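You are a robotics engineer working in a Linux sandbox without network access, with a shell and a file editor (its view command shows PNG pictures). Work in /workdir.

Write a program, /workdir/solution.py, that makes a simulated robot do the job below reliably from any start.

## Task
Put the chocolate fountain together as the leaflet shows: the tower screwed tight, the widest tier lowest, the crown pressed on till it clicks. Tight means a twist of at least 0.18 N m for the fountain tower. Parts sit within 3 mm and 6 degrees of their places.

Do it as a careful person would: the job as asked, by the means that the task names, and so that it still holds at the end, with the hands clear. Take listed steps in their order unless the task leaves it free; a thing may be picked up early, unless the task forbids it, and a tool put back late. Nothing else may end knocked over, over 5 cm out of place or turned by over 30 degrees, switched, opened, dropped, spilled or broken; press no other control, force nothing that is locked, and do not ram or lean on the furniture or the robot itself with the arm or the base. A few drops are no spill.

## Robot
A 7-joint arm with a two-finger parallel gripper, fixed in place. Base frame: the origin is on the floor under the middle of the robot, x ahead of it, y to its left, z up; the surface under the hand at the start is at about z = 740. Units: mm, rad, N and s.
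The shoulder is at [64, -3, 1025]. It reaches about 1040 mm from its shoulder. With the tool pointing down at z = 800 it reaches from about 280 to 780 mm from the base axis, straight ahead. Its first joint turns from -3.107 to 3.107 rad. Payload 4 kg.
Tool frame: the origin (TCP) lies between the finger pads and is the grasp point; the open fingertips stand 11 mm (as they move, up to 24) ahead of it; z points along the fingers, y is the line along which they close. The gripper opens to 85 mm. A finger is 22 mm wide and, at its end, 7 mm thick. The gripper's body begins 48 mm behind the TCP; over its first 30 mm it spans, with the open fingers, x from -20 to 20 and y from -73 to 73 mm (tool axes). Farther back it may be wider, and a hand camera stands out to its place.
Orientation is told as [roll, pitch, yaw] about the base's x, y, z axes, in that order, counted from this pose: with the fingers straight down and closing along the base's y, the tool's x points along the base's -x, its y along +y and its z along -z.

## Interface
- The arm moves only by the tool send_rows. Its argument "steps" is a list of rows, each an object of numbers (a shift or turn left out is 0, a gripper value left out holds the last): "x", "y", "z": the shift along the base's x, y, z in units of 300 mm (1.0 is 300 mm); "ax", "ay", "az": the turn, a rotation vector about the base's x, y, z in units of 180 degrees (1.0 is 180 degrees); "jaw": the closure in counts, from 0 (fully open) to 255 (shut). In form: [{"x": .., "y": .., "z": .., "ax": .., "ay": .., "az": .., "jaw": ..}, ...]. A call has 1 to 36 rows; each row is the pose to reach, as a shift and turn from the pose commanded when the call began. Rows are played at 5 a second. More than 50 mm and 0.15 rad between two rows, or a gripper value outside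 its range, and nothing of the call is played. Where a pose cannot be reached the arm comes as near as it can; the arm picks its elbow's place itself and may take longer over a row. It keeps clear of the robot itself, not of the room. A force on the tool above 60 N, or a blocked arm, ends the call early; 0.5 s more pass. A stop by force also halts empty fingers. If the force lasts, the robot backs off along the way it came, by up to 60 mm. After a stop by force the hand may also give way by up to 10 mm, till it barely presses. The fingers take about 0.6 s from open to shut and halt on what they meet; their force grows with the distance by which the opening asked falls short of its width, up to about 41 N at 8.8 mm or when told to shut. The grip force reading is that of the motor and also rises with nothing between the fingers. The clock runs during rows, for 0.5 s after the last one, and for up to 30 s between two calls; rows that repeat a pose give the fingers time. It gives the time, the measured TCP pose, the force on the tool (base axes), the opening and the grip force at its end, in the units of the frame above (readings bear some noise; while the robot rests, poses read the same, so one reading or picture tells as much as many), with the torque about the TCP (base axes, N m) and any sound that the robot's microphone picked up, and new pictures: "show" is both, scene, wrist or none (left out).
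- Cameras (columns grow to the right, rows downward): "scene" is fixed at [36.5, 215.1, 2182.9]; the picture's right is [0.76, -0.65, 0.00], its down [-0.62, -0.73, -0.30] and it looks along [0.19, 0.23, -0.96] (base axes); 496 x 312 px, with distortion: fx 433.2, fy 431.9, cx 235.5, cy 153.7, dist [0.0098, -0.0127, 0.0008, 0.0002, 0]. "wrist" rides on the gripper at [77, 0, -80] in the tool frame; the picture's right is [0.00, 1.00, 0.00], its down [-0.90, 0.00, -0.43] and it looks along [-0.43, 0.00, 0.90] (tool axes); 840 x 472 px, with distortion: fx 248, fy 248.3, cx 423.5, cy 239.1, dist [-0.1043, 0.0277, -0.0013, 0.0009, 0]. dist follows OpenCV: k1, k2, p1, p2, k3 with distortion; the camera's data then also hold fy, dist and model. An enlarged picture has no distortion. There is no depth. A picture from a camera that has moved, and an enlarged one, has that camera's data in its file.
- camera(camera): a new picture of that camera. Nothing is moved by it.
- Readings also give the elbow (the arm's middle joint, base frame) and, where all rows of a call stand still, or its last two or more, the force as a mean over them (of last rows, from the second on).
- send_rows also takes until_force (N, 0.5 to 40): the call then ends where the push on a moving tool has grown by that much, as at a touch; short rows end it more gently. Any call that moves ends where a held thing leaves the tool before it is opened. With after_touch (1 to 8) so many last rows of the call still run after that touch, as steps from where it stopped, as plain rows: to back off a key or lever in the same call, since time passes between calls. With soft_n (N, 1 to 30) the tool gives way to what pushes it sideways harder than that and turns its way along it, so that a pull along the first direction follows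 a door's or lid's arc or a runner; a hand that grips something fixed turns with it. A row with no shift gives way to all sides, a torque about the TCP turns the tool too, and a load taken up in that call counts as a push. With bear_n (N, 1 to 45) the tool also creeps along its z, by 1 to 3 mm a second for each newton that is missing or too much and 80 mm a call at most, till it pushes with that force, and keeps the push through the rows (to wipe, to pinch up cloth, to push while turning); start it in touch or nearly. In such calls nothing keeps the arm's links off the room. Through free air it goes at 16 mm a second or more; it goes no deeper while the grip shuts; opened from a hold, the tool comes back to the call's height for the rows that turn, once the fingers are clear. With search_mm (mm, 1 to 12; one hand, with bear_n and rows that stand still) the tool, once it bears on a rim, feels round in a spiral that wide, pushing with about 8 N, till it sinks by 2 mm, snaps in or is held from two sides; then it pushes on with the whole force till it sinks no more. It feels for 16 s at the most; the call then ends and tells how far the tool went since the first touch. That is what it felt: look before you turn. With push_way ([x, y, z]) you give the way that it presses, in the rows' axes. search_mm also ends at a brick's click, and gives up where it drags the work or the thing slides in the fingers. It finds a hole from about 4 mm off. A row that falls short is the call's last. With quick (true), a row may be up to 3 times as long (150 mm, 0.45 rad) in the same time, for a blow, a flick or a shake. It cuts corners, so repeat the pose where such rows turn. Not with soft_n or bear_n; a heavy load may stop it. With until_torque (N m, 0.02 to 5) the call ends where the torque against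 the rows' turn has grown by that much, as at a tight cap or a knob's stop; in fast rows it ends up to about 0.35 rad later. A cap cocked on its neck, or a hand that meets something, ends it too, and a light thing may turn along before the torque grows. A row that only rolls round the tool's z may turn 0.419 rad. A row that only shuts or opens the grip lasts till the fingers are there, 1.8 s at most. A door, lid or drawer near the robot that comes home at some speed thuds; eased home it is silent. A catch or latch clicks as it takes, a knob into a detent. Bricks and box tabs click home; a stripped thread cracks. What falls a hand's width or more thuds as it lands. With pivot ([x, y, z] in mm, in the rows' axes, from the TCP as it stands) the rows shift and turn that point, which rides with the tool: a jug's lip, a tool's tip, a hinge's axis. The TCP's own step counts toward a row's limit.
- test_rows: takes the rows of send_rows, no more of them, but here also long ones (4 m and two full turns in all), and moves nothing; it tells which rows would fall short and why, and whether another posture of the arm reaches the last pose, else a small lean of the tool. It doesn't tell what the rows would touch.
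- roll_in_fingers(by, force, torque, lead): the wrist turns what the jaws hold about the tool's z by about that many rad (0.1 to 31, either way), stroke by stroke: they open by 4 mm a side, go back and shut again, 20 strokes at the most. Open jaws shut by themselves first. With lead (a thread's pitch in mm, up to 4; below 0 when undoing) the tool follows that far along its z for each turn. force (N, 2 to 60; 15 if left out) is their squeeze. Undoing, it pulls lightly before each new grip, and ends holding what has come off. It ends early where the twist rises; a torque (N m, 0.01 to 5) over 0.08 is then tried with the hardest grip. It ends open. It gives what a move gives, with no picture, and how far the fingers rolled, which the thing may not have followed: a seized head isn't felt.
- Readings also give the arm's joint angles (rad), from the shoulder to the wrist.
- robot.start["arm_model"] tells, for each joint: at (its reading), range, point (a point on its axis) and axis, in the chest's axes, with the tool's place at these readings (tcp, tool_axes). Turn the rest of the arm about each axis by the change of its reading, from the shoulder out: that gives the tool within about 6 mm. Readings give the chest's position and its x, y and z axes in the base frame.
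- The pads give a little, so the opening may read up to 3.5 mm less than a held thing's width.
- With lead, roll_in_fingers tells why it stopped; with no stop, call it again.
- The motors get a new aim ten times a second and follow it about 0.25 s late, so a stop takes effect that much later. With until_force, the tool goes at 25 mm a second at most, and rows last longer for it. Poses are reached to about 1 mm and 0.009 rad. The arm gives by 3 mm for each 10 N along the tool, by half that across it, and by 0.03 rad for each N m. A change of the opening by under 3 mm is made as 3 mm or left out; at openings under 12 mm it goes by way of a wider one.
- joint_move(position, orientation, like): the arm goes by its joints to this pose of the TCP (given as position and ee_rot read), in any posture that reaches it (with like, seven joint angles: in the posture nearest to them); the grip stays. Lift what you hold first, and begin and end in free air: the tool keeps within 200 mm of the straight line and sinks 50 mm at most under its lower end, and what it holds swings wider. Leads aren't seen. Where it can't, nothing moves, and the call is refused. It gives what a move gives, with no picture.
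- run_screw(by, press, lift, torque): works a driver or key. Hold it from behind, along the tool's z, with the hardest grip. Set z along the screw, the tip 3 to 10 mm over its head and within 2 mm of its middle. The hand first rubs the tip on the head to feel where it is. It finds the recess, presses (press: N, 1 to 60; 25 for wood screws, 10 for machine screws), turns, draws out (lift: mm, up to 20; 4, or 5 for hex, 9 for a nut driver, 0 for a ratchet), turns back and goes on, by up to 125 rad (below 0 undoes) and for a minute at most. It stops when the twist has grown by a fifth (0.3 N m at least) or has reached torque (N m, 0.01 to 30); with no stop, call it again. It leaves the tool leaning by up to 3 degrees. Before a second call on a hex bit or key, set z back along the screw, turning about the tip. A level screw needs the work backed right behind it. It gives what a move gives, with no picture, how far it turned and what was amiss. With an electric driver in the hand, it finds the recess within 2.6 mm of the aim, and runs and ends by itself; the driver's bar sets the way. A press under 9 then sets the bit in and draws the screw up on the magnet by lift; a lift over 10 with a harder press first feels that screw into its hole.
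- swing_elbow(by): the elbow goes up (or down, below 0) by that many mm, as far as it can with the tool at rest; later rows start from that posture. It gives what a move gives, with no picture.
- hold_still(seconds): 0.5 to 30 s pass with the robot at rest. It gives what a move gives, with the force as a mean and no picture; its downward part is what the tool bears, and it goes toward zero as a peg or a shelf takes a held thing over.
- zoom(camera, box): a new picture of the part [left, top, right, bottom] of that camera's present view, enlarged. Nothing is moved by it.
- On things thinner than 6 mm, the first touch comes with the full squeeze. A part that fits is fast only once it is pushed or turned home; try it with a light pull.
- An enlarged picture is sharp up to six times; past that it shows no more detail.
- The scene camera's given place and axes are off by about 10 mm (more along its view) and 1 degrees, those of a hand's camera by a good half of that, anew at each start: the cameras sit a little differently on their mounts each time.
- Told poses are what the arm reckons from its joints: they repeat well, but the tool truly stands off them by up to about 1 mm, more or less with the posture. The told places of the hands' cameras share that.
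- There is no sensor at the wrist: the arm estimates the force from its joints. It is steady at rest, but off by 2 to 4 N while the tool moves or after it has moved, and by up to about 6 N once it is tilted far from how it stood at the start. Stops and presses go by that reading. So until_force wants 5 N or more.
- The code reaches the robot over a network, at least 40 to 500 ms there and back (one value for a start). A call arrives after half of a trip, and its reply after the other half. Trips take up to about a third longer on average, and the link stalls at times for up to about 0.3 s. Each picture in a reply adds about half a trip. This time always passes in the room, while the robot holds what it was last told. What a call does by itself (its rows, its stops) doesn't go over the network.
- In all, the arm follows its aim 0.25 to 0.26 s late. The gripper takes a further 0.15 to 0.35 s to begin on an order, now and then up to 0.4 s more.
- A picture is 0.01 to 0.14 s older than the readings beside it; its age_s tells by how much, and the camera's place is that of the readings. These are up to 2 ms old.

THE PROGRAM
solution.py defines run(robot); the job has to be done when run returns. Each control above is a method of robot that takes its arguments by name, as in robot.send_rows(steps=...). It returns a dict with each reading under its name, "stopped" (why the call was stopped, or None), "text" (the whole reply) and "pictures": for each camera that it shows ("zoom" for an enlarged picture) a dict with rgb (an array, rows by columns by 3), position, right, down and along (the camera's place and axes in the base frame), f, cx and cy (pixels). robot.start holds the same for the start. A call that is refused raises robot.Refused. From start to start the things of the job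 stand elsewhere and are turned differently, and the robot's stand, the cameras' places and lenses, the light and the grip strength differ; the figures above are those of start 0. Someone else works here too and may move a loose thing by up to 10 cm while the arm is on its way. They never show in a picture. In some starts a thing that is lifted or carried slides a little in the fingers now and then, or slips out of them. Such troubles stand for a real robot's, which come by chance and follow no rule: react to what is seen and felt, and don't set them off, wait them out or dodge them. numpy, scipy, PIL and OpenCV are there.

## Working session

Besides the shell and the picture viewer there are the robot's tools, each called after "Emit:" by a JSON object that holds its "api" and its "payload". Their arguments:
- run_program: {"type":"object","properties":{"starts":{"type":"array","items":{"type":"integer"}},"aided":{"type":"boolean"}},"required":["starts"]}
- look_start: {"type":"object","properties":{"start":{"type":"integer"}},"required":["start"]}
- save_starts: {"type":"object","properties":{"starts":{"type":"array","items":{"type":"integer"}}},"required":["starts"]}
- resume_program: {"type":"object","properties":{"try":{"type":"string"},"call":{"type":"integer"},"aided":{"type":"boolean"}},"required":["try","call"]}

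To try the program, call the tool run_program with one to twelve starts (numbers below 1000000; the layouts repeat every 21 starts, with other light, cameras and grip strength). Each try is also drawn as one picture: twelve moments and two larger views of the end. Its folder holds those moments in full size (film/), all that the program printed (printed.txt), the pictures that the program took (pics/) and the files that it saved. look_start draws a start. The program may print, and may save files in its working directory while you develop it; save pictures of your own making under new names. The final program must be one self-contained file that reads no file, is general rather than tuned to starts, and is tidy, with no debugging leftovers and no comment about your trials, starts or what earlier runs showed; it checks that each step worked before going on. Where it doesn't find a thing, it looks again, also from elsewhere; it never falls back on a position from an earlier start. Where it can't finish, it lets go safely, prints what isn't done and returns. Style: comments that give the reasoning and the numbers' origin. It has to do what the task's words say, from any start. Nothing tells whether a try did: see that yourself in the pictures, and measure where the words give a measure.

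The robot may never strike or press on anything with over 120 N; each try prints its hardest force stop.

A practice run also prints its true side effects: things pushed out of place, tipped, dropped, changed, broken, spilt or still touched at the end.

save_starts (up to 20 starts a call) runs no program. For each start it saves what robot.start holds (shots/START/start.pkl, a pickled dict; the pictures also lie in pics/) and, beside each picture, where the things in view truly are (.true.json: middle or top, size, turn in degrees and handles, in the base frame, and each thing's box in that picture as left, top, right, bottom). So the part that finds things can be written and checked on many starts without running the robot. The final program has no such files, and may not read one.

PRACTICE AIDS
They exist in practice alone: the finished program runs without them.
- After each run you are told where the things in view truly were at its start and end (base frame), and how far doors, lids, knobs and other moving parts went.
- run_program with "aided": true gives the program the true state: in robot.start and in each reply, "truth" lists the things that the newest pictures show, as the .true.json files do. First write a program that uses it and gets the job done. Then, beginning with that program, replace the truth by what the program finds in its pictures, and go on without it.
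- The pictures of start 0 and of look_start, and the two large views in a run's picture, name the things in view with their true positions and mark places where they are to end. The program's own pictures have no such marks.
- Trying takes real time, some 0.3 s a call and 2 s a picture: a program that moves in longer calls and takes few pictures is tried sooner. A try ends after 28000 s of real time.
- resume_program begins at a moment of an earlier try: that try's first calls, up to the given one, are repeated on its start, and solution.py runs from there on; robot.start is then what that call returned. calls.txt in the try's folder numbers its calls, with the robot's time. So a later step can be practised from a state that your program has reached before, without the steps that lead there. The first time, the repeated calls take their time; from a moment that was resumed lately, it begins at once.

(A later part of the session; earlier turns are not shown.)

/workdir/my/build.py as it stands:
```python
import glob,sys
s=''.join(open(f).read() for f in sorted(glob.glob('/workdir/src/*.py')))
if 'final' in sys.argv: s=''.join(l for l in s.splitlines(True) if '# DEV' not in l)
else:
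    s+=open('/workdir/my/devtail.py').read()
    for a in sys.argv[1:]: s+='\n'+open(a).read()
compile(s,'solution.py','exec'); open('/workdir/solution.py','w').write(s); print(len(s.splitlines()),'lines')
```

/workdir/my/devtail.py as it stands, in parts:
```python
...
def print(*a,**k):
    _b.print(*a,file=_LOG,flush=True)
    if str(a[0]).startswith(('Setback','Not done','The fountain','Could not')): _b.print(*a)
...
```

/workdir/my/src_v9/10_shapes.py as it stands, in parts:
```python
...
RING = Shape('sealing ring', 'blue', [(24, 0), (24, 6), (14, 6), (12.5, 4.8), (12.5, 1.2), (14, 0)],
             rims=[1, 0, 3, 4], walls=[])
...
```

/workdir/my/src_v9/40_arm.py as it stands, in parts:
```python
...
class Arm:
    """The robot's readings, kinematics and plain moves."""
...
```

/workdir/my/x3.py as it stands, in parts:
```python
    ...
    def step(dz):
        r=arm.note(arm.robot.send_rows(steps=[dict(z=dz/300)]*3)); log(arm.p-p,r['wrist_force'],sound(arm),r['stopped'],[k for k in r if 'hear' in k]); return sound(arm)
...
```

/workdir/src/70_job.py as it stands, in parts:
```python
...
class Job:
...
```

```bash
cd /workdir && for s in 20 41; do awk '/checkpoint.*ring/{p=1} p' runs/050_start$s/log.txt | awk '/checkpoint.*tower/{c++} {print} /grip auger/{exit}' | grep -v "TRUTH \(spacer\|wid\|narrow\|fountain crown\|fountain bo\|spiral\|sealing\)" | cut -c1-170 | head -60; echo ======; done; grep -h "tower" runs/050_start{104,62}/log.txt | grep "grip\|seen\|found\|TRUTH" | cut -c1-170
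```

```text
== checkpoint 66 sealing ring t=135 real 120
grip sealing ring True 0.85 tilt 15.0 [-2.71  0.   20.18] open 66
  seen sealing ring foot [418.  503.9 759.6] tilt 0.3 az 157 moved [ 0.39 -1.12 -0.59] 0.95 0.94 1.0
    [dbg 010 take]
  seen sealing ring foot [418.  503.8 759.6] tilt 0.1 az 155 moved [-0.07 -0.06 -0.04] 0.95 0.94 1.0
    [dbg 011 take]
  gap 48.0 15.3 [-0.6, 0.0, 2.1]
  lifted [ 0.72 -2.22 36.05]
  held [-0.9  -0.07 -0.56] [-0.94 -5.39 -0.25] y -0.1 -0.02 0.8 0.81
    [dbg 012 held]
  route 1 [0.29 0.52 0.05 0.53 0.21 0.84 0.07]
  held [ 0.65 -0.01 -1.15] [-0.96  4.93 -0.44] y -0.16 -0.03 0.96 0.95
    [dbg 013 held]
  vantage 19.97 -34.84 0.0 54
  vantage -20.34 -34.34 0.0 54
  guide [ 0.07 -0.27 -0.15] 0.88 0.88
    [dbg 014 guide]
  held [-0. -0. -0.] [-0.  0. -0.] y -0.16 -0.03 0.96 0.95
    [dbg 015 held]
  TRUTH fountain motor [414.0, 310.0, 806.0] [752.0, 860.0] tilt 0 yaw -45.0
  touch stopped in row 9: the force on the tool  [ 0.3  -0.84 11.  ] [-0.7, -1.2, 1.9] [-0.24, 0.05, -0.1]
  touch stopped in row 4: the force on the tool  [ 0.4  -0.94 11.  ] [-0.5, -1.0, 0.9] [-0.2, -0.04, -0.09]
  down stopped in row 4: the force on [ 0.4  -0.94  5.  ]
  held [-0.16 -0.01 -0.24] [ 0.16 -6.4   0.27] y -0.16 -0.03 0.96 1.0
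    [dbg 016 held]
  part off [ 0.33 -0.53  4.78] tilt 6.47
  on stack [-0.11 -0.86  0.29] 0.22 0.97 0.99 0.68
    [dbg 017 check]
  TRUTH fountain motor [414.0, 310.0, 806.0] [752.0, 860.0] tilt 0 yaw -45.0
== checkpoint 96 tower t=173 real 148
grip tower True 5.18 tilt 60.0 [-108.25    0.     79.41] open 52
  seen tower foot [573.8 303.3 776.8] tilt 91.6 az 123 moved [-4.12 -2.95  1.95] 0.22 0.29 1.0
    [dbg 018 take]
Setback: the tower is no longer where it was.
  TRUTH fountain motor [414.0, 310.0, 806.0] [752.0, 860.0] tilt 0 yaw -45.0
  TRUTH fountain tower [491.0, 366.0, 772.0] [738.0, 806.0] tilt 92 yaw -150.0
  TRUTH fountain leaflet [485.0, 689.0, 873.0] [740.0, 1005.0] tilt 0 yaw -49.0
== checkpoint 103 tower t=188 real 159
stack 0.66 0.85 [ 0.48  0.71 -0.3 ]
  found tower foot [538.  281.8 777.3] tilt 92.3 az 119 0.71
missing []
    [dbg 019 survey]
== checkpoint 117 tower t=213 real 191
grip tower True 7.44 tilt 60.0 [-147.22    0.     96.91] open 52
  seen tower foot [537.8 281.7 774.9] tilt 91.6 az 119 moved [-0.23 -0.09 -1.2 ] 0.9 0.81 1.0
    [dbg 020 take]
  seen tower foot [537.5 281.8 774.9] tilt 91.5 az 119 moved [-0.26  0.08  0.16] 0.89 0.81 1.0
    [dbg 021 take]
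  gap 34.1 40.9 [1.2, 1.5, 2.2]
  lifted [-0.62 -0.2  61.35]
  held [-0.64  0.17 -0.41] [-0.04 -0.1  -0.07] y -0.52 0.01 0.91 0.8
    [dbg 022 held]
  strays 40 42
  route 2 [0.99 0.54 0.03 0.85 1.74 1.58 1.59]
  held [-0. -0.  0.] [0. 0. 0.] y -0.52 0.01 0.93 0.91
    [dbg 023 held]
  route 1 [0.5  0.54 0.03 0.2  0.7  0.33 0.26]
  vantage -52.23 -123.83 0.79 54
  vantage 48.98 -124.09 0.8 54
  guide [-0.03 -0.4   0.43] 0.85 0.85
======
== checkpoint 68 sealing ring t=142 real 120
grip sealing ring True 0.87 tilt 15.0 [-2.71  0.   20.18] open 66
  seen sealing ring foot [418.  503.9 759.8] tilt 0.9 az 123 moved [0.13 0.19 0.1 ] 0.96 0.95 0.99
    [dbg 010 take]
  seen sealing ring foot [418.1 504.  759.9] tilt 0.7 az 125 moved [0.08 0.06 0.1 ] 0.95 0.94 0.97
    [dbg 011 take]
  gap 47.9 9.5 [1.5, 0.1, 0.5]
  lifted [ 0.2   0.59 36.45]
  held [-0.21  0.52 -0.29] [-0.97 -5.19 -0.27] y -0.07 -0.02 0.8 0.85
    [dbg 012 held]
  route 1 [0.3  0.5  0.03 0.55 0.21 0.86 0.05]
  held [ 0.55 -0.03 -1.09] [-1.46  5.22 -0.62] y -0.18 -0.04 0.97 0.97
    [dbg 013 held]
  vantage 20.04 -34.53 0.0 54
  vantage -20.19 -34.62 0.0 54
  guide [-0.39 -0.1   0.02] 0.91 0.91
    [dbg 014 guide]
  held [ 0. -0.  0.] [-0.  0. -0.] y -0.18 -0.04 0.97 0.96
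    [dbg 015 held]
  TRUTH fountain motor [414.0, 310.0, 806.0] [752.0, 860.0] tilt 0 yaw -45.0
  touch stopped in row 10: the force on the tool [ 0.05 -0.24 11.59] [1.1, 1.2, 0.7] [-0.05, 0.28, -0.05]
  touch stopped in row 4: the force on the tool  [ 0.25 -0.34 11.79] [-1.4, 1.1, 1.3] [-0.1, -0.08, -0.19]
  down stopped in row 4: the force on [ 0.25 -0.34  5.79]
  held [ 0. -0.  0.] [-0.  0. -0.] y -0.18 -0.04 0.97 0.99
    [dbg 016 held]
  part off [ 0.32 -0.37  5.69] tilt 0.28
  on stack [ 0.18 -0.46  0.54] 0.27 0.98 0.98 0.75
    [dbg 017 check]
  TRUTH fountain motor [414.0, 310.0, 806.0] [752.0, 860.0] tilt 0 yaw -45.0
== checkpoint 98 tower t=183 real 148
grip tower True 5.28 tilt 60.0 [-108.25    0.     79.41] open 52
  seen tower foot [576.  299.4 775.8] tilt 91.0 az 121 moved [ 0.1  -4.18  2.09] 0.25 0.39 1.0
    [dbg 018 take]
Setback: the tower is no longer where it was.
  TRUTH fountain motor [414.0, 310.0, 806.0] [752.0, 860.0] tilt 0 yaw -45.0
  TRUTH fountain tower [492.0, 366.0, 772.0] [739.0, 805.0] tilt 92 yaw -150.0
  TRUTH fountain leaflet [485.0, 689.0, 873.0] [740.0, 1005.0] tilt 0 yaw -49.0
== checkpoint 105 tower t=198 real 159
stack 0.69 0.88 [ 0.25 -0.52 -0.62]
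  found tower foot [539.4 281.6 775.1] tilt 91.8 az 119 0.79
missing []
    [dbg 019 survey]
== checkpoint 119 tower t=223 real 186
grip tower True 7.41 tilt 60.0 [-147.22    0.    101.91] open 52
  seen tower foot [539.4 282.7 775.2] tilt 91.8 az 119 moved [-0.05  0.97  0.16] 0.93 0.83 1.0
    [dbg 020 take]
  seen tower foot [539.3 282.6 775.1] tilt 91.8 az 119 moved [-0.09 -0.03 -0.08] 0.93 0.86 1.0
    [dbg 021 take]
  gap 33.5 25.0 [0.5, -0.3, 0.1]
  lifted [-0.32  1.85 61.82]
  wider 0.17 0.75
  held [46.11 -0.92 50.74] [ 0.14 22.85  0.2 ] y -0.53 0.0 0.75 0.75
    [dbg 022 held]
  strays 40 26
  route 2 [0.81 0.79 0.02 0.43 1.44 1.12 1.76]
  wider 0.27 0.6
  held [120.96  -2.35  33.89] [ 0.5  39.5   0.54] y -1.76 0.02 0.6 0.6
    [dbg 023 held]
  route 1 [0.53 0.17 0.03 0.38 0.69 0.25 0.06]
  wider 0.45 0.71
======
  found tower foot [578.4 306.1 775.1] tilt 91.6 az 123 0.78
grip tower True 5.65 tilt 60.0 [-108.25    0.     74.41] open 52
  seen tower foot [579.1 306.2 775.6] tilt 91.9 az 123 moved [ 0.38 -0.14 -0.13] 0.2 0.33 1.0
  TRUTH fountain tower [492.0, 366.0, 772.0] [739.0, 806.0] tilt 92 yaw -150.0
  found tower foot [539.  282.  776.1] tilt 91.9 az 119 0.74
grip tower True 7.39 tilt 60.0 [-147.22    0.     96.91] open 52
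  seen tower foot [539.4 282.6 774.7] tilt 91.7 az 119 moved [ 0.48  0.57 -0.91] 0.9 0.79 1.0
  seen tower foot [539.4 282.6 774.6] tilt 91.6 az 119 moved [-0.04 -0.   -0.05] 0.89 0.83 1.0
  TRUTH fountain tower [414.0, 311.0, 989.0] [892.0, 1085.0] tilt 0 yaw -176.0
  TRUTH fountain tower [414.0, 310.0, 952.0] [856.0, 1049.0] tilt 0 yaw -176.0
  seen tower foot [414.3 310.  856.1] tilt 0.1 az -15 moved [-0.45  0.31  0.11] 0.89 0.8 1.0
  seen tower foot [414.6 309.8 856.4] tilt 0.1 az -13 moved [ 0.2  -0.11  0.22] 0.9 0.79 1.0
  TRUTH fountain tower [414.0, 310.0, 943.0] [847.0, 1040.0] tilt 0 yaw 174.0
  found tower foot [578.3 306.3 775.1] tilt 91.5 az 123 0.81
grip tower True 5.26 tilt 60.0 [-108.25    0.     74.41] open 52
  seen tower foot [585.7 306.  778.5] tilt 93.3 az 126 moved [ 3.6  -3.02  0.36] 0.22 0.4 1.0
  TRUTH fountain tower [498.0, 370.0, 772.0] [745.0, 799.0] tilt 92 yaw -150.0
  found tower foot [546.  286.6 775.1] tilt 91.6 az 120 0.78
grip tower True 6.75 tilt 60.0 [-129.9     0.     86.91] open 52
  seen tower foot [546.4 287.  775.2] tilt 91.7 az 120 moved [ 0.64  0.56 -0.05] 0.93 0.86 1.0
  seen tower foot [546.4 287.1 775.1] tilt 91.7 az 120 moved [0.07 0.07 0.03] 0.93 0.87 1.0
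  TRUTH fountain tower [414.0, 310.0, 989.0] [892.0, 1086.0] tilt 0 yaw -147.0
  TRUTH fountain tower [414.0, 310.0, 952.0] [856.0, 1049.0] tilt 0 yaw -147.0
  seen tower foot [414.2 310.  856.5] tilt 0.2 az 85 moved [0.18 0.23 0.64] 0.9 0.8 1.0
  seen tower foot [414.  310.1 856.3] tilt 0.1 az 76 moved [-0.15  0.16 -0.12] 0.9 0.78 1.0
  TRUTH fountain tower [413.0, 309.0, 943.0] [847.0, 1040.0] tilt 0 yaw -155.0
```

```bash
cd /workdir && cat > my/watch.py <<'E'

_note=Arm.note; _last=[None]
def _n(self,reply):
    r=_note(self,reply)
    T=[t for cam in ('scene',) for t in self.robot._r.camera(camera=cam).get('truth',[]) if 'tower' in t['name']]
    if not T: T=[t for t in self.robot._r.camera(camera='wrist').get('truth',[]) if 'tower' in t['name']]
    print('   WATCH call',self.robot.n,'t',reply.get('clock'),'tcp',self.p.round(),'tower',T[0]['centre'] if T else None)
    return r
Arm.note=_n
_conf=Job.confirm
def _c(self,step):
    r=_conf(self,step)
    if r and step.shape is RING: self.steps=[]
    return r
Job.confirm=_c
E
python3 my/build.py my/watch.py
```

```text
2156 lines
```

Emit:
{"api": "run_program", "payload": {"starts": [41], "aided": true}}

```text
start 41: the program ran to its end; ended at 197 s after 172 calls; force stops 0; side effects: none; picture: runs/051_start41/film.png
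truly, at the start (base frame, mm): fountain motor middle [414.0, 310.0, 806.0], turned -45.0 degrees; fountain bowl middle [269.0, 575.0, 773.0], turned -45.0 degrees; sealing ring middle [418.0, 504.0, 763.0], turned -45.0 degrees; spiral auger middle [676.0, 239.0, 853.0], turned -45.0 degrees; widest tier middle [240.0, 383.0, 770.0], turned -45.0 degrees; spacer sleeve middle [755.0, 54.0, 757.0], turned -43.0 degrees; wide tier middle [540.0, 53.0, 769.0], turned -156.0 degrees; spacer sleeve middle [583.0, 197.0, 763.0], turned 48.0 degrees; narrow tier middle [59.0, 518.0, 768.0], turned 8.0 degrees; spacer sleeve middle [702.0, 171.0, 763.0], turned -99.0 degrees; narrowest tier middle [691.0, 3.0, 764.0], turned 14.0 degrees; fountain tower middle [526.0, 387.0, 772.0], turned 123.0 degrees; fountain crown middle [800.0, 215.0, 761.0], turned 24.0 degrees
truly, at the end (base frame, mm): fountain motor middle [414.0, 310.0, 806.0], turned -45.0 degrees; fountain bowl middle [415.0, 310.0, 858.0], turned -76.0 degrees; sealing ring middle [414.0, 310.0, 844.0], turned -66.0 degrees; spiral auger middle [676.0, 239.0, 853.0], turned -45.0 degrees; widest tier middle [240.0, 383.0, 770.0], turned -45.0 degrees; spacer sleeve middle [755.0, 54.0, 757.0], turned -43.0 degrees; wide tier middle [540.0, 53.0, 769.0], turned -156.0 degrees; spacer sleeve middle [583.0, 197.0, 763.0], turned 48.0 degrees; narrow tier middle [59.0, 518.0, 768.0], turned 8.0 degrees; spacer sleeve middle [702.0, 171.0, 763.0], turned -99.0 degrees; narrowest tier middle [691.0, 3.0, 764.0], turned 14.0 degrees; fountain tower middle [492.0, 366.0, 772.0], turned -150.0 degrees; fountain crown middle [800.0, 215.0, 761.0], turned 24.0 degrees; fountain board middle [428.0, 324.0, 766.0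], turned -45.0 degrees
The fountain is together.
```

```bash
cd /workdir && grep "WATCH\|checkpoint" runs/051_start41/log.txt | cut -c1-120
```

```text
   WATCH call 0 t 0.0 tcp [ 435. -112. 1134.] tower [526.0, 387.0, 772.0]
== checkpoint 0 bowl t=0 real 1
   WATCH call 1 t 2.4 tcp [ 401.   79. 1151.] tower [526.0, 387.0, 772.0]
   WATCH call 2 t 4.9 tcp [ 275.  217. 1174.] tower [526.0, 387.0, 772.0]
   WATCH call 3 t 7.8 tcp [ 286.  228. 1175.] tower [526.0, 387.0, 772.0]
   WATCH call 4 t 10.7 tcp [ 299.  240. 1177.] tower [526.0, 387.0, 772.0]
   WATCH call 5 t 13.6 tcp [ 311.  250. 1181.] tower [526.0, 387.0, 772.0]
   WATCH call 6 t 16.4 tcp [ 323.  260. 1186.] tower [526.0, 387.0, 772.0]
   WATCH call 8 t 18.5 tcp [ 324.  242. 1145.] tower [526.0, 387.0, 772.0]
   WATCH call 10 t 21.7 tcp [ 317.  286. 1084.] tower [526.0, 387.0, 772.0]
   WATCH call 11 t 24.7 tcp [ 300.  360. 1040.] tower [526.0, 387.0, 772.0]
   WATCH call 12 t 27.8 tcp [246. 465. 992.] tower [526.0, 387.0, 772.0]
   WATCH call 14 t 31.0 tcp [ 488.  510. 1044.] tower [526.0, 387.0, 772.0]
   WATCH call 15 t 34.1 tcp [ 586.  394. 1047.] tower [526.0, 387.0, 772.0]
   WATCH call 16 t 37.2 tcp [495. 174. 986.] tower [526.0, 387.0, 772.0]
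   WATCH call 18 t 38.9 tcp [ 495.  175. 1055.] tower [526.0, 387.0, 772.0]
   WATCH call 19 t 41.1 tcp [355. 265. 987.] tower [526.0, 387.0, 772.0]
   WATCH call 21 t 44.5 tcp [ 494.  468. 1113.] tower [526.0, 387.0, 772.0]
   WATCH call 22 t 47.6 tcp [ 532.  419. 1104.] tower [526.0, 387.0, 772.0]
   WATCH call 23 t 50.9 tcp [299. 316. 997.] tower [526.0, 387.0, 772.0]
   WATCH call 25 t 52.5 tcp [299. 316. 997.] tower [526.0, 387.0, 772.0]
   WATCH call 26 t 55.4 tcp [ 348.  274. 1019.] tower [526.0, 387.0, 772.0]
   WATCH call 27 t 58.2 tcp [ 394.  229. 1046.] tower [526.0, 387.0, 772.0]
   WATCH call 28 t 61.1 tcp [ 436.  175. 1080.] tower [526.0, 387.0, 772.0]
   WATCH call 29 t 64.0 tcp [ 473.  112. 1121.] tower [526.0, 387.0, 772.0]
   WATCH call 31 t 66.6 tcp [ 540.  219. 1111.] tower [526.0, 387.0, 772.0]
   WATCH call 33 t 69.4 tcp [ 446.  338. 1098.] tower [526.0, 387.0, 772.0]
   WATCH call 34 t 71.9 tcp [ 328.  439. 1111.] tower [526.0, 387.0, 772.0]
   WATCH call 36 t 74.9 tcp [ 234.  368. 1120.] tower [526.0, 387.0, 772.0]
== checkpoint 37 bowl t=75 real 60
   WATCH call 38 t 101.3 tcp [ 234.  369. 1120.] tower [526.0, 387.0, 772.0]
   WATCH call 39 t 103.3 tcp [ 283.  444. 1003.] tower [526.0, 387.0, 772.0]
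   WATCH call 40 t 105.5 tcp [350. 480. 844.] tower [526.0, 387.0, 772.0]
   WATCH call 42 t 108.8 tcp [336. 495. 813.] tower [526.0, 387.0, 772.0]
   WATCH call 44 t 112.7 tcp [329. 505. 794.] tower [526.0, 387.0, 772.0]
   WATCH call 45 t 114.3 tcp [329. 506. 795.] tower [515.0, 380.0, 772.0]
   WATCH call 46 t 116.6 tcp [329. 504. 829.] tower [492.0, 366.0, 772.0]
   WATCH call 48 t 119.2 tcp [345. 357. 958.] tower [492.0, 366.0, 772.0]
   WATCH call 49 t 121.1 tcp [429. 220. 925.] tower [492.0, 366.0, 772.0]
   WATCH call 51 t 123.5 tcp [435. 185. 985.] tower [492.0, 366.0, 772.0]
   WATCH call 52 t 125.5 tcp [319. 135. 925.] tower [492.0, 366.0, 772.0]
   WATCH call 54 t 128.2 tcp [357. 246. 985.] tower [492.0, 366.0, 772.0]
   WATCH call 55 t 129.7 tcp [351. 282. 924.] tower [492.0, 366.0, 772.0]
   WATCH call 57 t 132.4 tcp [357. 245. 984.] tower [492.0, 366.0, 772.0]
   WATCH call 58 t 134.1 tcp [430. 220. 924.] tower [492.0, 366.0, 772.0]
   WATCH call 60 t 135.8 tcp [429. 221. 918.] tower [492.0, 366.0, 772.0]
   WATCH call 62 t 139.1 tcp [429. 220. 894.] tower [492.0, 366.0, 772.0]
   WATCH call 63 t 142.7 tcp [429. 221. 880.] tower [492.0, 366.0, 772.0]
   WATCH call 65 t 144.6 tcp [429. 221. 880.] tower [492.0, 366.0, 772.0]
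   WATCH call 66 t 146.1 tcp [433. 197. 918.] tower [492.0, 366.0, 772.0]
== checkpoint 68 sealing ring t=146 real 107
   WATCH call 69 t 149.7 tcp [433. 197. 917.] tower [492.0, 366.0, 772.0]
   WATCH call 70 t 151.2 tcp [433. 198. 988.] tower [492.0, 366.0, 772.0]
   WATCH call 71 t 153.6 tcp [411. 281. 978.] tower [492.0, 366.0, 772.0]
   WATCH call 72 t 155.9 tcp [374. 375. 979.] tower [492.0, 366.0, 772.0]
   WATCH call 73 t 158.1 tcp [418. 501. 840.] tower [492.0, 366.0, 772.0]
   WATCH call 75 t 160.6 tcp [418. 502. 803.] tower [492.0, 366.0, 772.0]
   WATCH call 77 t 163.2 tcp [418. 502. 780.] tower [492.0, 366.0, 772.0]
   WATCH call 78 t 165.2 tcp [418. 502. 781.] tower [492.0, 366.0, 772.0]
   WATCH call 79 t 167.5 tcp [418. 502. 816.] tower [492.0, 366.0, 772.0]
   WATCH call 81 t 170.4 tcp [ 376.  376. 1035.] tower [492.0, 366.0, 772.0]
   WATCH call 82 t 172.8 tcp [414. 305. 921.] tower [492.0, 366.0, 772.0]
   WATCH call 84 t 174.9 tcp [434. 270. 921.] tower [492.0, 366.0, 772.0]
   WATCH call 86 t 176.5 tcp [394. 271. 921.] tower [492.0, 366.0, 772.0]
   WATCH call 88 t 178.6 tcp [415. 306. 921.] tower [492.0, 366.0, 772.0]
   WATCH call 90 t 180.4 tcp [414. 305. 913.] tower [492.0, 366.0, 772.0]
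   WATCH call 92 t 184.4 tcp [413. 305. 884.] tower [492.0, 366.0, 772.0]
   WATCH call 93 t 185.5 tcp [414. 305. 874.] tower [492.0, 366.0, 772.0]
   WATCH call 94 t 188.4 tcp [414. 305. 866.] tower [492.0, 366.0, 772.0]
   WATCH call 95 t 190.0 tcp [414. 305. 866.] tower [492.0, 366.0, 772.0]
   WATCH call 97 t 191.6 tcp [414. 305. 866.] tower [492.0, 366.0, 772.0]
   WATCH call 98 t 193.2 tcp [412. 288. 908.] tower [492.0, 366.0, 772.0]
   WATCH call 101 t 196.6 tcp [ 482.   93. 1121.] tower [492.0, 366.0, 772.0]
== checkpoint 102 end t=197 real 148
```

```bash
cd /workdir && for s in 41 104 20 62; do echo "=== $s"; awk '/^grip tower/{c++} c>=2{print} /grip auger/{exit}' runs/050_start$s/log.txt | grep -v "dbg\|TRUTH fountain motor\|vantage\|route\|strays" | cut -c1-150 | head -32; done
```

```text
=== 41
grip tower True 7.41 tilt 60.0 [-147.22    0.    101.91] open 52
  seen tower foot [539.4 282.7 775.2] tilt 91.8 az 119 moved [-0.05  0.97  0.16] 0.93 0.83 1.0
  seen tower foot [539.3 282.6 775.1] tilt 91.8 az 119 moved [-0.09 -0.03 -0.08] 0.93 0.86 1.0
  gap 33.5 25.0 [0.5, -0.3, 0.1]
  lifted [-0.32  1.85 61.82]
  wider 0.17 0.75
  held [46.11 -0.92 50.74] [ 0.14 22.85  0.2 ] y -0.53 0.0 0.75 0.75
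  wider 0.27 0.6
  held [120.96  -2.35  33.89] [ 0.5  39.5   0.54] y -1.76 0.02 0.6 0.6
  wider 0.45 0.71
  held [-23.15   2.15   1.52] [-0.69 -6.67 -0.01] y -0.77 0.0 0.71 0.87
  held [ 0.  0. -0.] [-0.  0.  0.] y -0.77 0.0 0.71 0.84
  guide [-0.5   0.47  0.29] 0.86 0.86
  held [ 0.  0. -0.] [-0.  0.  0.] y -0.77 0.0 0.71 0.86
  TRUTH fountain tower [413.0, 310.0, 992.0] [895.0, 1088.0] tilt 1 yaw -129.0
  down NO TOUCH [ 1.47 -0.7  -2.1 ]
  held [1.03 0.69 0.1 ] [-0.25  0.38  0.  ] y -0.5 -0.0 0.68 0.73
  part off [ 0.26  0.03 -2.74] tilt 0.49
  on stack [0.24 0.2  0.58] 0.08 0.89 0.78 1.0
  TRUTH fountain tower [414.0, 310.0, 952.0] [856.0, 1049.0] tilt 0 yaw -130.0
  seen tower foot [414.4 309.6 856.7] tilt 0.1 az -168 moved [-0.14 -0.05  0.08] 0.91 0.78 1.0
  seen tower foot [414.3 309.6 856.4] tilt 0.1 az -158 moved [-0.07  0.04 -0.25] 0.9 0.75 1.0
  gap 32.8 25.0 [1.0, 0.4, 1.7]
  rolled 10.0 None [ 414.4  309.8 1033.4]
  NOTE 404.2 None the twist at the wrist rose to the torque asked for [ 414.2  309.8 1030.3] 50.4
  rolled 8.88 the twist at the wrist rose to the torque asked for [ 414.2  309.8 1030.3]
  on stack [0.19 0.03 0.96] 0.12 0.93 0.85 0.97
  TRUTH fountain tower [414.0, 310.0, 943.0] [847.0, 1040.0] tilt 0 yaw -138.0
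== checkpoint 172 auger t=412 real 309
grip auger True 1.33 tilt 15.0 [-50.59   0.   201.89] open 32
=== 104
grip tower True 7.39 tilt 60.0 [-147.22    0.     96.91] open 52
  seen tower foot [539.4 282.6 774.7] tilt 91.7 az 119 moved [ 0.48  0.57 -0.91] 0.9 0.79 1.0
  seen tower foot [539.4 282.6 774.6] tilt 91.6 az 119 moved [-0.04 -0.   -0.05] 0.89 0.83 1.0
  gap 33.5 42.6 [2.3, 1.0, -1.1]
  lifted [-0.07  1.91 62.21]
  held [-1.15 -0.73 -0.72] [ 0.13 -0.15  0.22] y -0.05 0.0 0.92 0.86
  held [-0. -0.  0.] [0. 0. 0.] y -0.05 0.0 0.89 0.91
  guide [0.27 0.37 0.36] 0.92 0.92
  held [-0. -0.  0.] [0. 0. 0.] y -0.05 0.0 0.89 0.91
  TRUTH fountain tower [414.0, 311.0, 989.0] [892.0, 1085.0] tilt 0 yaw -176.0
  touch stopped in row 14: the force on the tool [ 0.33 -0.7   6.55] [0.5, -0.9, 1.6] [-0.22, -0.13, -0.05]
  down stopped in row 14: the force o [ 0.33 -0.7   0.55]
  held [ 0.03 -0.26  0.18] [0.04 0.06 0.07] y -0.18 0.0 0.88 0.8
  part off [-0.1  -0.22  0.38] tilt 0.24
  on stack [ 0.25 -0.01  0.03] 0.19 0.89 0.77 1.0
  TRUTH fountain tower [414.0, 310.0, 952.0] [856.0, 1049.0] tilt 0 yaw -176.0
  seen tower foot [414.3 310.  856.1] tilt 0.1 az -15 moved [-0.45  0.31  0.11] 0.89 0.8 1.0
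  seen tower foot [414.6 309.8 856.4] tilt 0.1 az -13 moved [ 0.2  -0.11  0.22] 0.9 0.79 1.0
  gap 33.1 42.5 [-0.7, -0.3, 2.6]
  rolled 10.0 None [ 414.2  309.9 1034.6]
  NOTE 405.9 None the twist at the wrist rose to the torque asked for [ 414.6  309.9 1031. ] 50.4
  rolled 9.04 the twist at the wrist rose to the torque asked for [ 414.6  309.9 1031. ]
  on stack [-0.21 -0.38  0.89] 0.13 0.92 0.85 0.98
  TRUTH fountain tower [414.0, 310.0, 943.0] [847.0, 1040.0] tilt 0 yaw 174.0
== checkpoint 180 auger t=413 real 309
grip auger True 1.28 tilt 15.0 [-50.59   0.   201.89] open 32
=== 20
grip tower True 7.44 tilt 60.0 [-147.22    0.     96.91] open 52
  seen tower foot [537.8 281.7 774.9] tilt 91.6 az 119 moved [-0.23 -0.09 -1.2 ] 0.9 0.81 1.0
  seen tower foot [537.5 281.8 774.9] tilt 91.5 az 119 moved [-0.26  0.08  0.16] 0.89 0.81 1.0
  gap 34.1 40.9 [1.2, 1.5, 2.2]
  lifted [-0.62 -0.2  61.35]
  held [-0.64  0.17 -0.41] [-0.04 -0.1  -0.07] y -0.52 0.01 0.91 0.8
  held [-0. -0.  0.] [0. 0. 0.] y -0.52 0.01 0.93 0.91
  guide [-0.03 -0.4   0.43] 0.85 0.85
  held [-0.  0.  0.] [-0.  0. -0.] y -0.52 0.01 0.92 0.89
  TRUTH fountain tower [415.0, 309.0, 990.0] [893.0, 1086.0] tilt 0 yaw -177.0
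  touch stopped in row 14: the force on the tool [ 0.53 -0.99  6.32] [0.2, -3.2, 0.2] [-0.07, -0.05, 0.21]
  down stopped in row 14: the force o [ 0.53 -0.99  0.32]
  held [ 0.01 -0.12  0.19] [0.02 0.08 0.04] y -0.57 0.01 0.91 0.74
  part off [-0.19  0.23 -0.27] tilt 0.32
  on stack [ 0.16  0.57 -0.18] 0.28 0.87 0.75 1.0
  TRUTH fountain tower [414.0, 310.0, 952.0] [856.0, 1049.0] tilt 0 yaw -177.0
  seen tower foot [413.9 310.2 856.3] tilt 0.2 az -15 moved [-0.31  0.12  0.46] 0.91 0.79 1.0
  seen tower foot [414.2 310.1 856.5] tilt 0.2 az -15 moved [ 0.2  -0.11  0.22] 0.91 0.78 1.0
  gap 33.7 41.3 [-0.2, 0.0, 2.3]
  rolled 10.0 None [ 414.   309.9 1033.3]
  NOTE 397.6 None the twist at the wrist rose to the torque asked for [ 414.2  310.1 1029.8] 50.4
  rolled 8.97 the twist at the wrist rose to the torque asked for [ 414.2  310.1 1029.8]
  on stack [-0.25  0.24  0.85] 0.17 0.92 0.83 0.97
  TRUTH fountain tower [414.0, 310.0, 943.0] [847.0, 1040.0] tilt 0 yaw 174.0
== checkpoint 172 auger t=404 real 306
grip auger True 1.29 tilt 15.0 [-50.59   0.   201.89] open 32
=== 62
grip tower True 6.75 tilt 60.0 [-129.9     0.     86.91] open 52
  seen tower foot [546.4 287.  775.2] tilt 91.7 az 120 moved [ 0.64  0.56 -0.05] 0.93 0.86 1.0
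  seen tower foot [546.4 287.1 775.1] tilt 91.7 az 120 moved [0.07 0.07 0.03] 0.93 0.87 1.0
  gap 33.6 41.4 [-0.3, 0.3, -1.8]
  lifted [ 1.49  0.21 60.96]
  held [-0.88  1.23 -0.52] [-0.03 -0.13 -0.06] y 0.98 0.0 0.91 0.82
  held [0.14 0.19 0.11] [-0.04  0.06 -0.07] y 1.03 -0.0 0.89 0.88
  guide [ 0.34  0.63 -0.27] 0.86 0.86
  held [0. 0. 0.] [-0.  0. -0.] y 1.03 -0.0 0.89 0.84
  TRUTH fountain tower [414.0, 310.0, 989.0] [892.0, 1086.0] tilt 0 yaw -147.0
  touch stopped in row 12: the force on the tool [ 0.8  -0.19  6.64] [-0.2, -1.8, 2.8] [-0.39, -0.32, -0.35]
  down stopped in row 12: the force o [ 0.8  -0.19  0.64]
  held [0.03 0.45 0.28] [-0.1   0.11 -0.17] y 1.15 -0.0 0.91 0.81
  part off [ 0.02 -0.03  0.09] tilt 0.17
  on stack [-0.38 -0.16 -0.17] 0.18 0.9 0.77 1.0
  TRUTH fountain tower [414.0, 310.0, 952.0] [856.0, 1049.0] tilt 0 yaw -147.0
  seen tower foot [414.2 310.  856.5] tilt 0.2 az 85 moved [0.18 0.23 0.64] 0.9 0.8 1.0
  seen tower foot [414.  310.1 856.3] tilt 0.1 az 76 moved [-0.15  0.16 -0.12] 0.9 0.78 1.0
  gap 33.6 41.4 [-1.9, -0.9, -0.3]
  rolled 10.0 None [ 414.4  309.5 1033.4]
  NOTE 406.4 None the twist at the wrist rose to the torque asked for [ 414.3  310.3 1029.1] 51.2
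  rolled 9.06 the twist at the wrist rose to the torque asked for [ 414.3  310.3 1029.1]
  on stack [-1.06 -1.01  1.13] 0.17 0.94 0.88 0.97
  TRUTH fountain tower [413.0, 309.0, 943.0] [847.0, 1040.0] tilt 0 yaw -155.0
== checkpoint 177 auger t=414 real 288
grip auger True 1.28 tilt 15.0 [-50.59   0.   201.89] open 32
```

```bash
cd /workdir && python3 my/build.py final && python3 my/lint.py; awk 'length>120' solution.py | wc -l; grep -c "DEV\|truth\|open(" solution.py; diff my/solution_22of22.py solution.py
```

```text
2034 lines
undefined set()
0
0
1139a1140,1141
>                 if shape.height > 100 and np.linalg.norm(np.cross(CAMERA_AT - held.foot, axis)) < shape.radius + 5:
>                     continue        # seen end on, a long part doesn't show how it leans
1541c1543
<          Step(TOWER, TOWER_FOOT + THREAD, MOTOR, (60, 75, 90, 45, 105, 0)),
---
>          Step(TOWER, TOWER_FOOT + THREAD, MOTOR, (60, 75, 90, 105, 0)),
```

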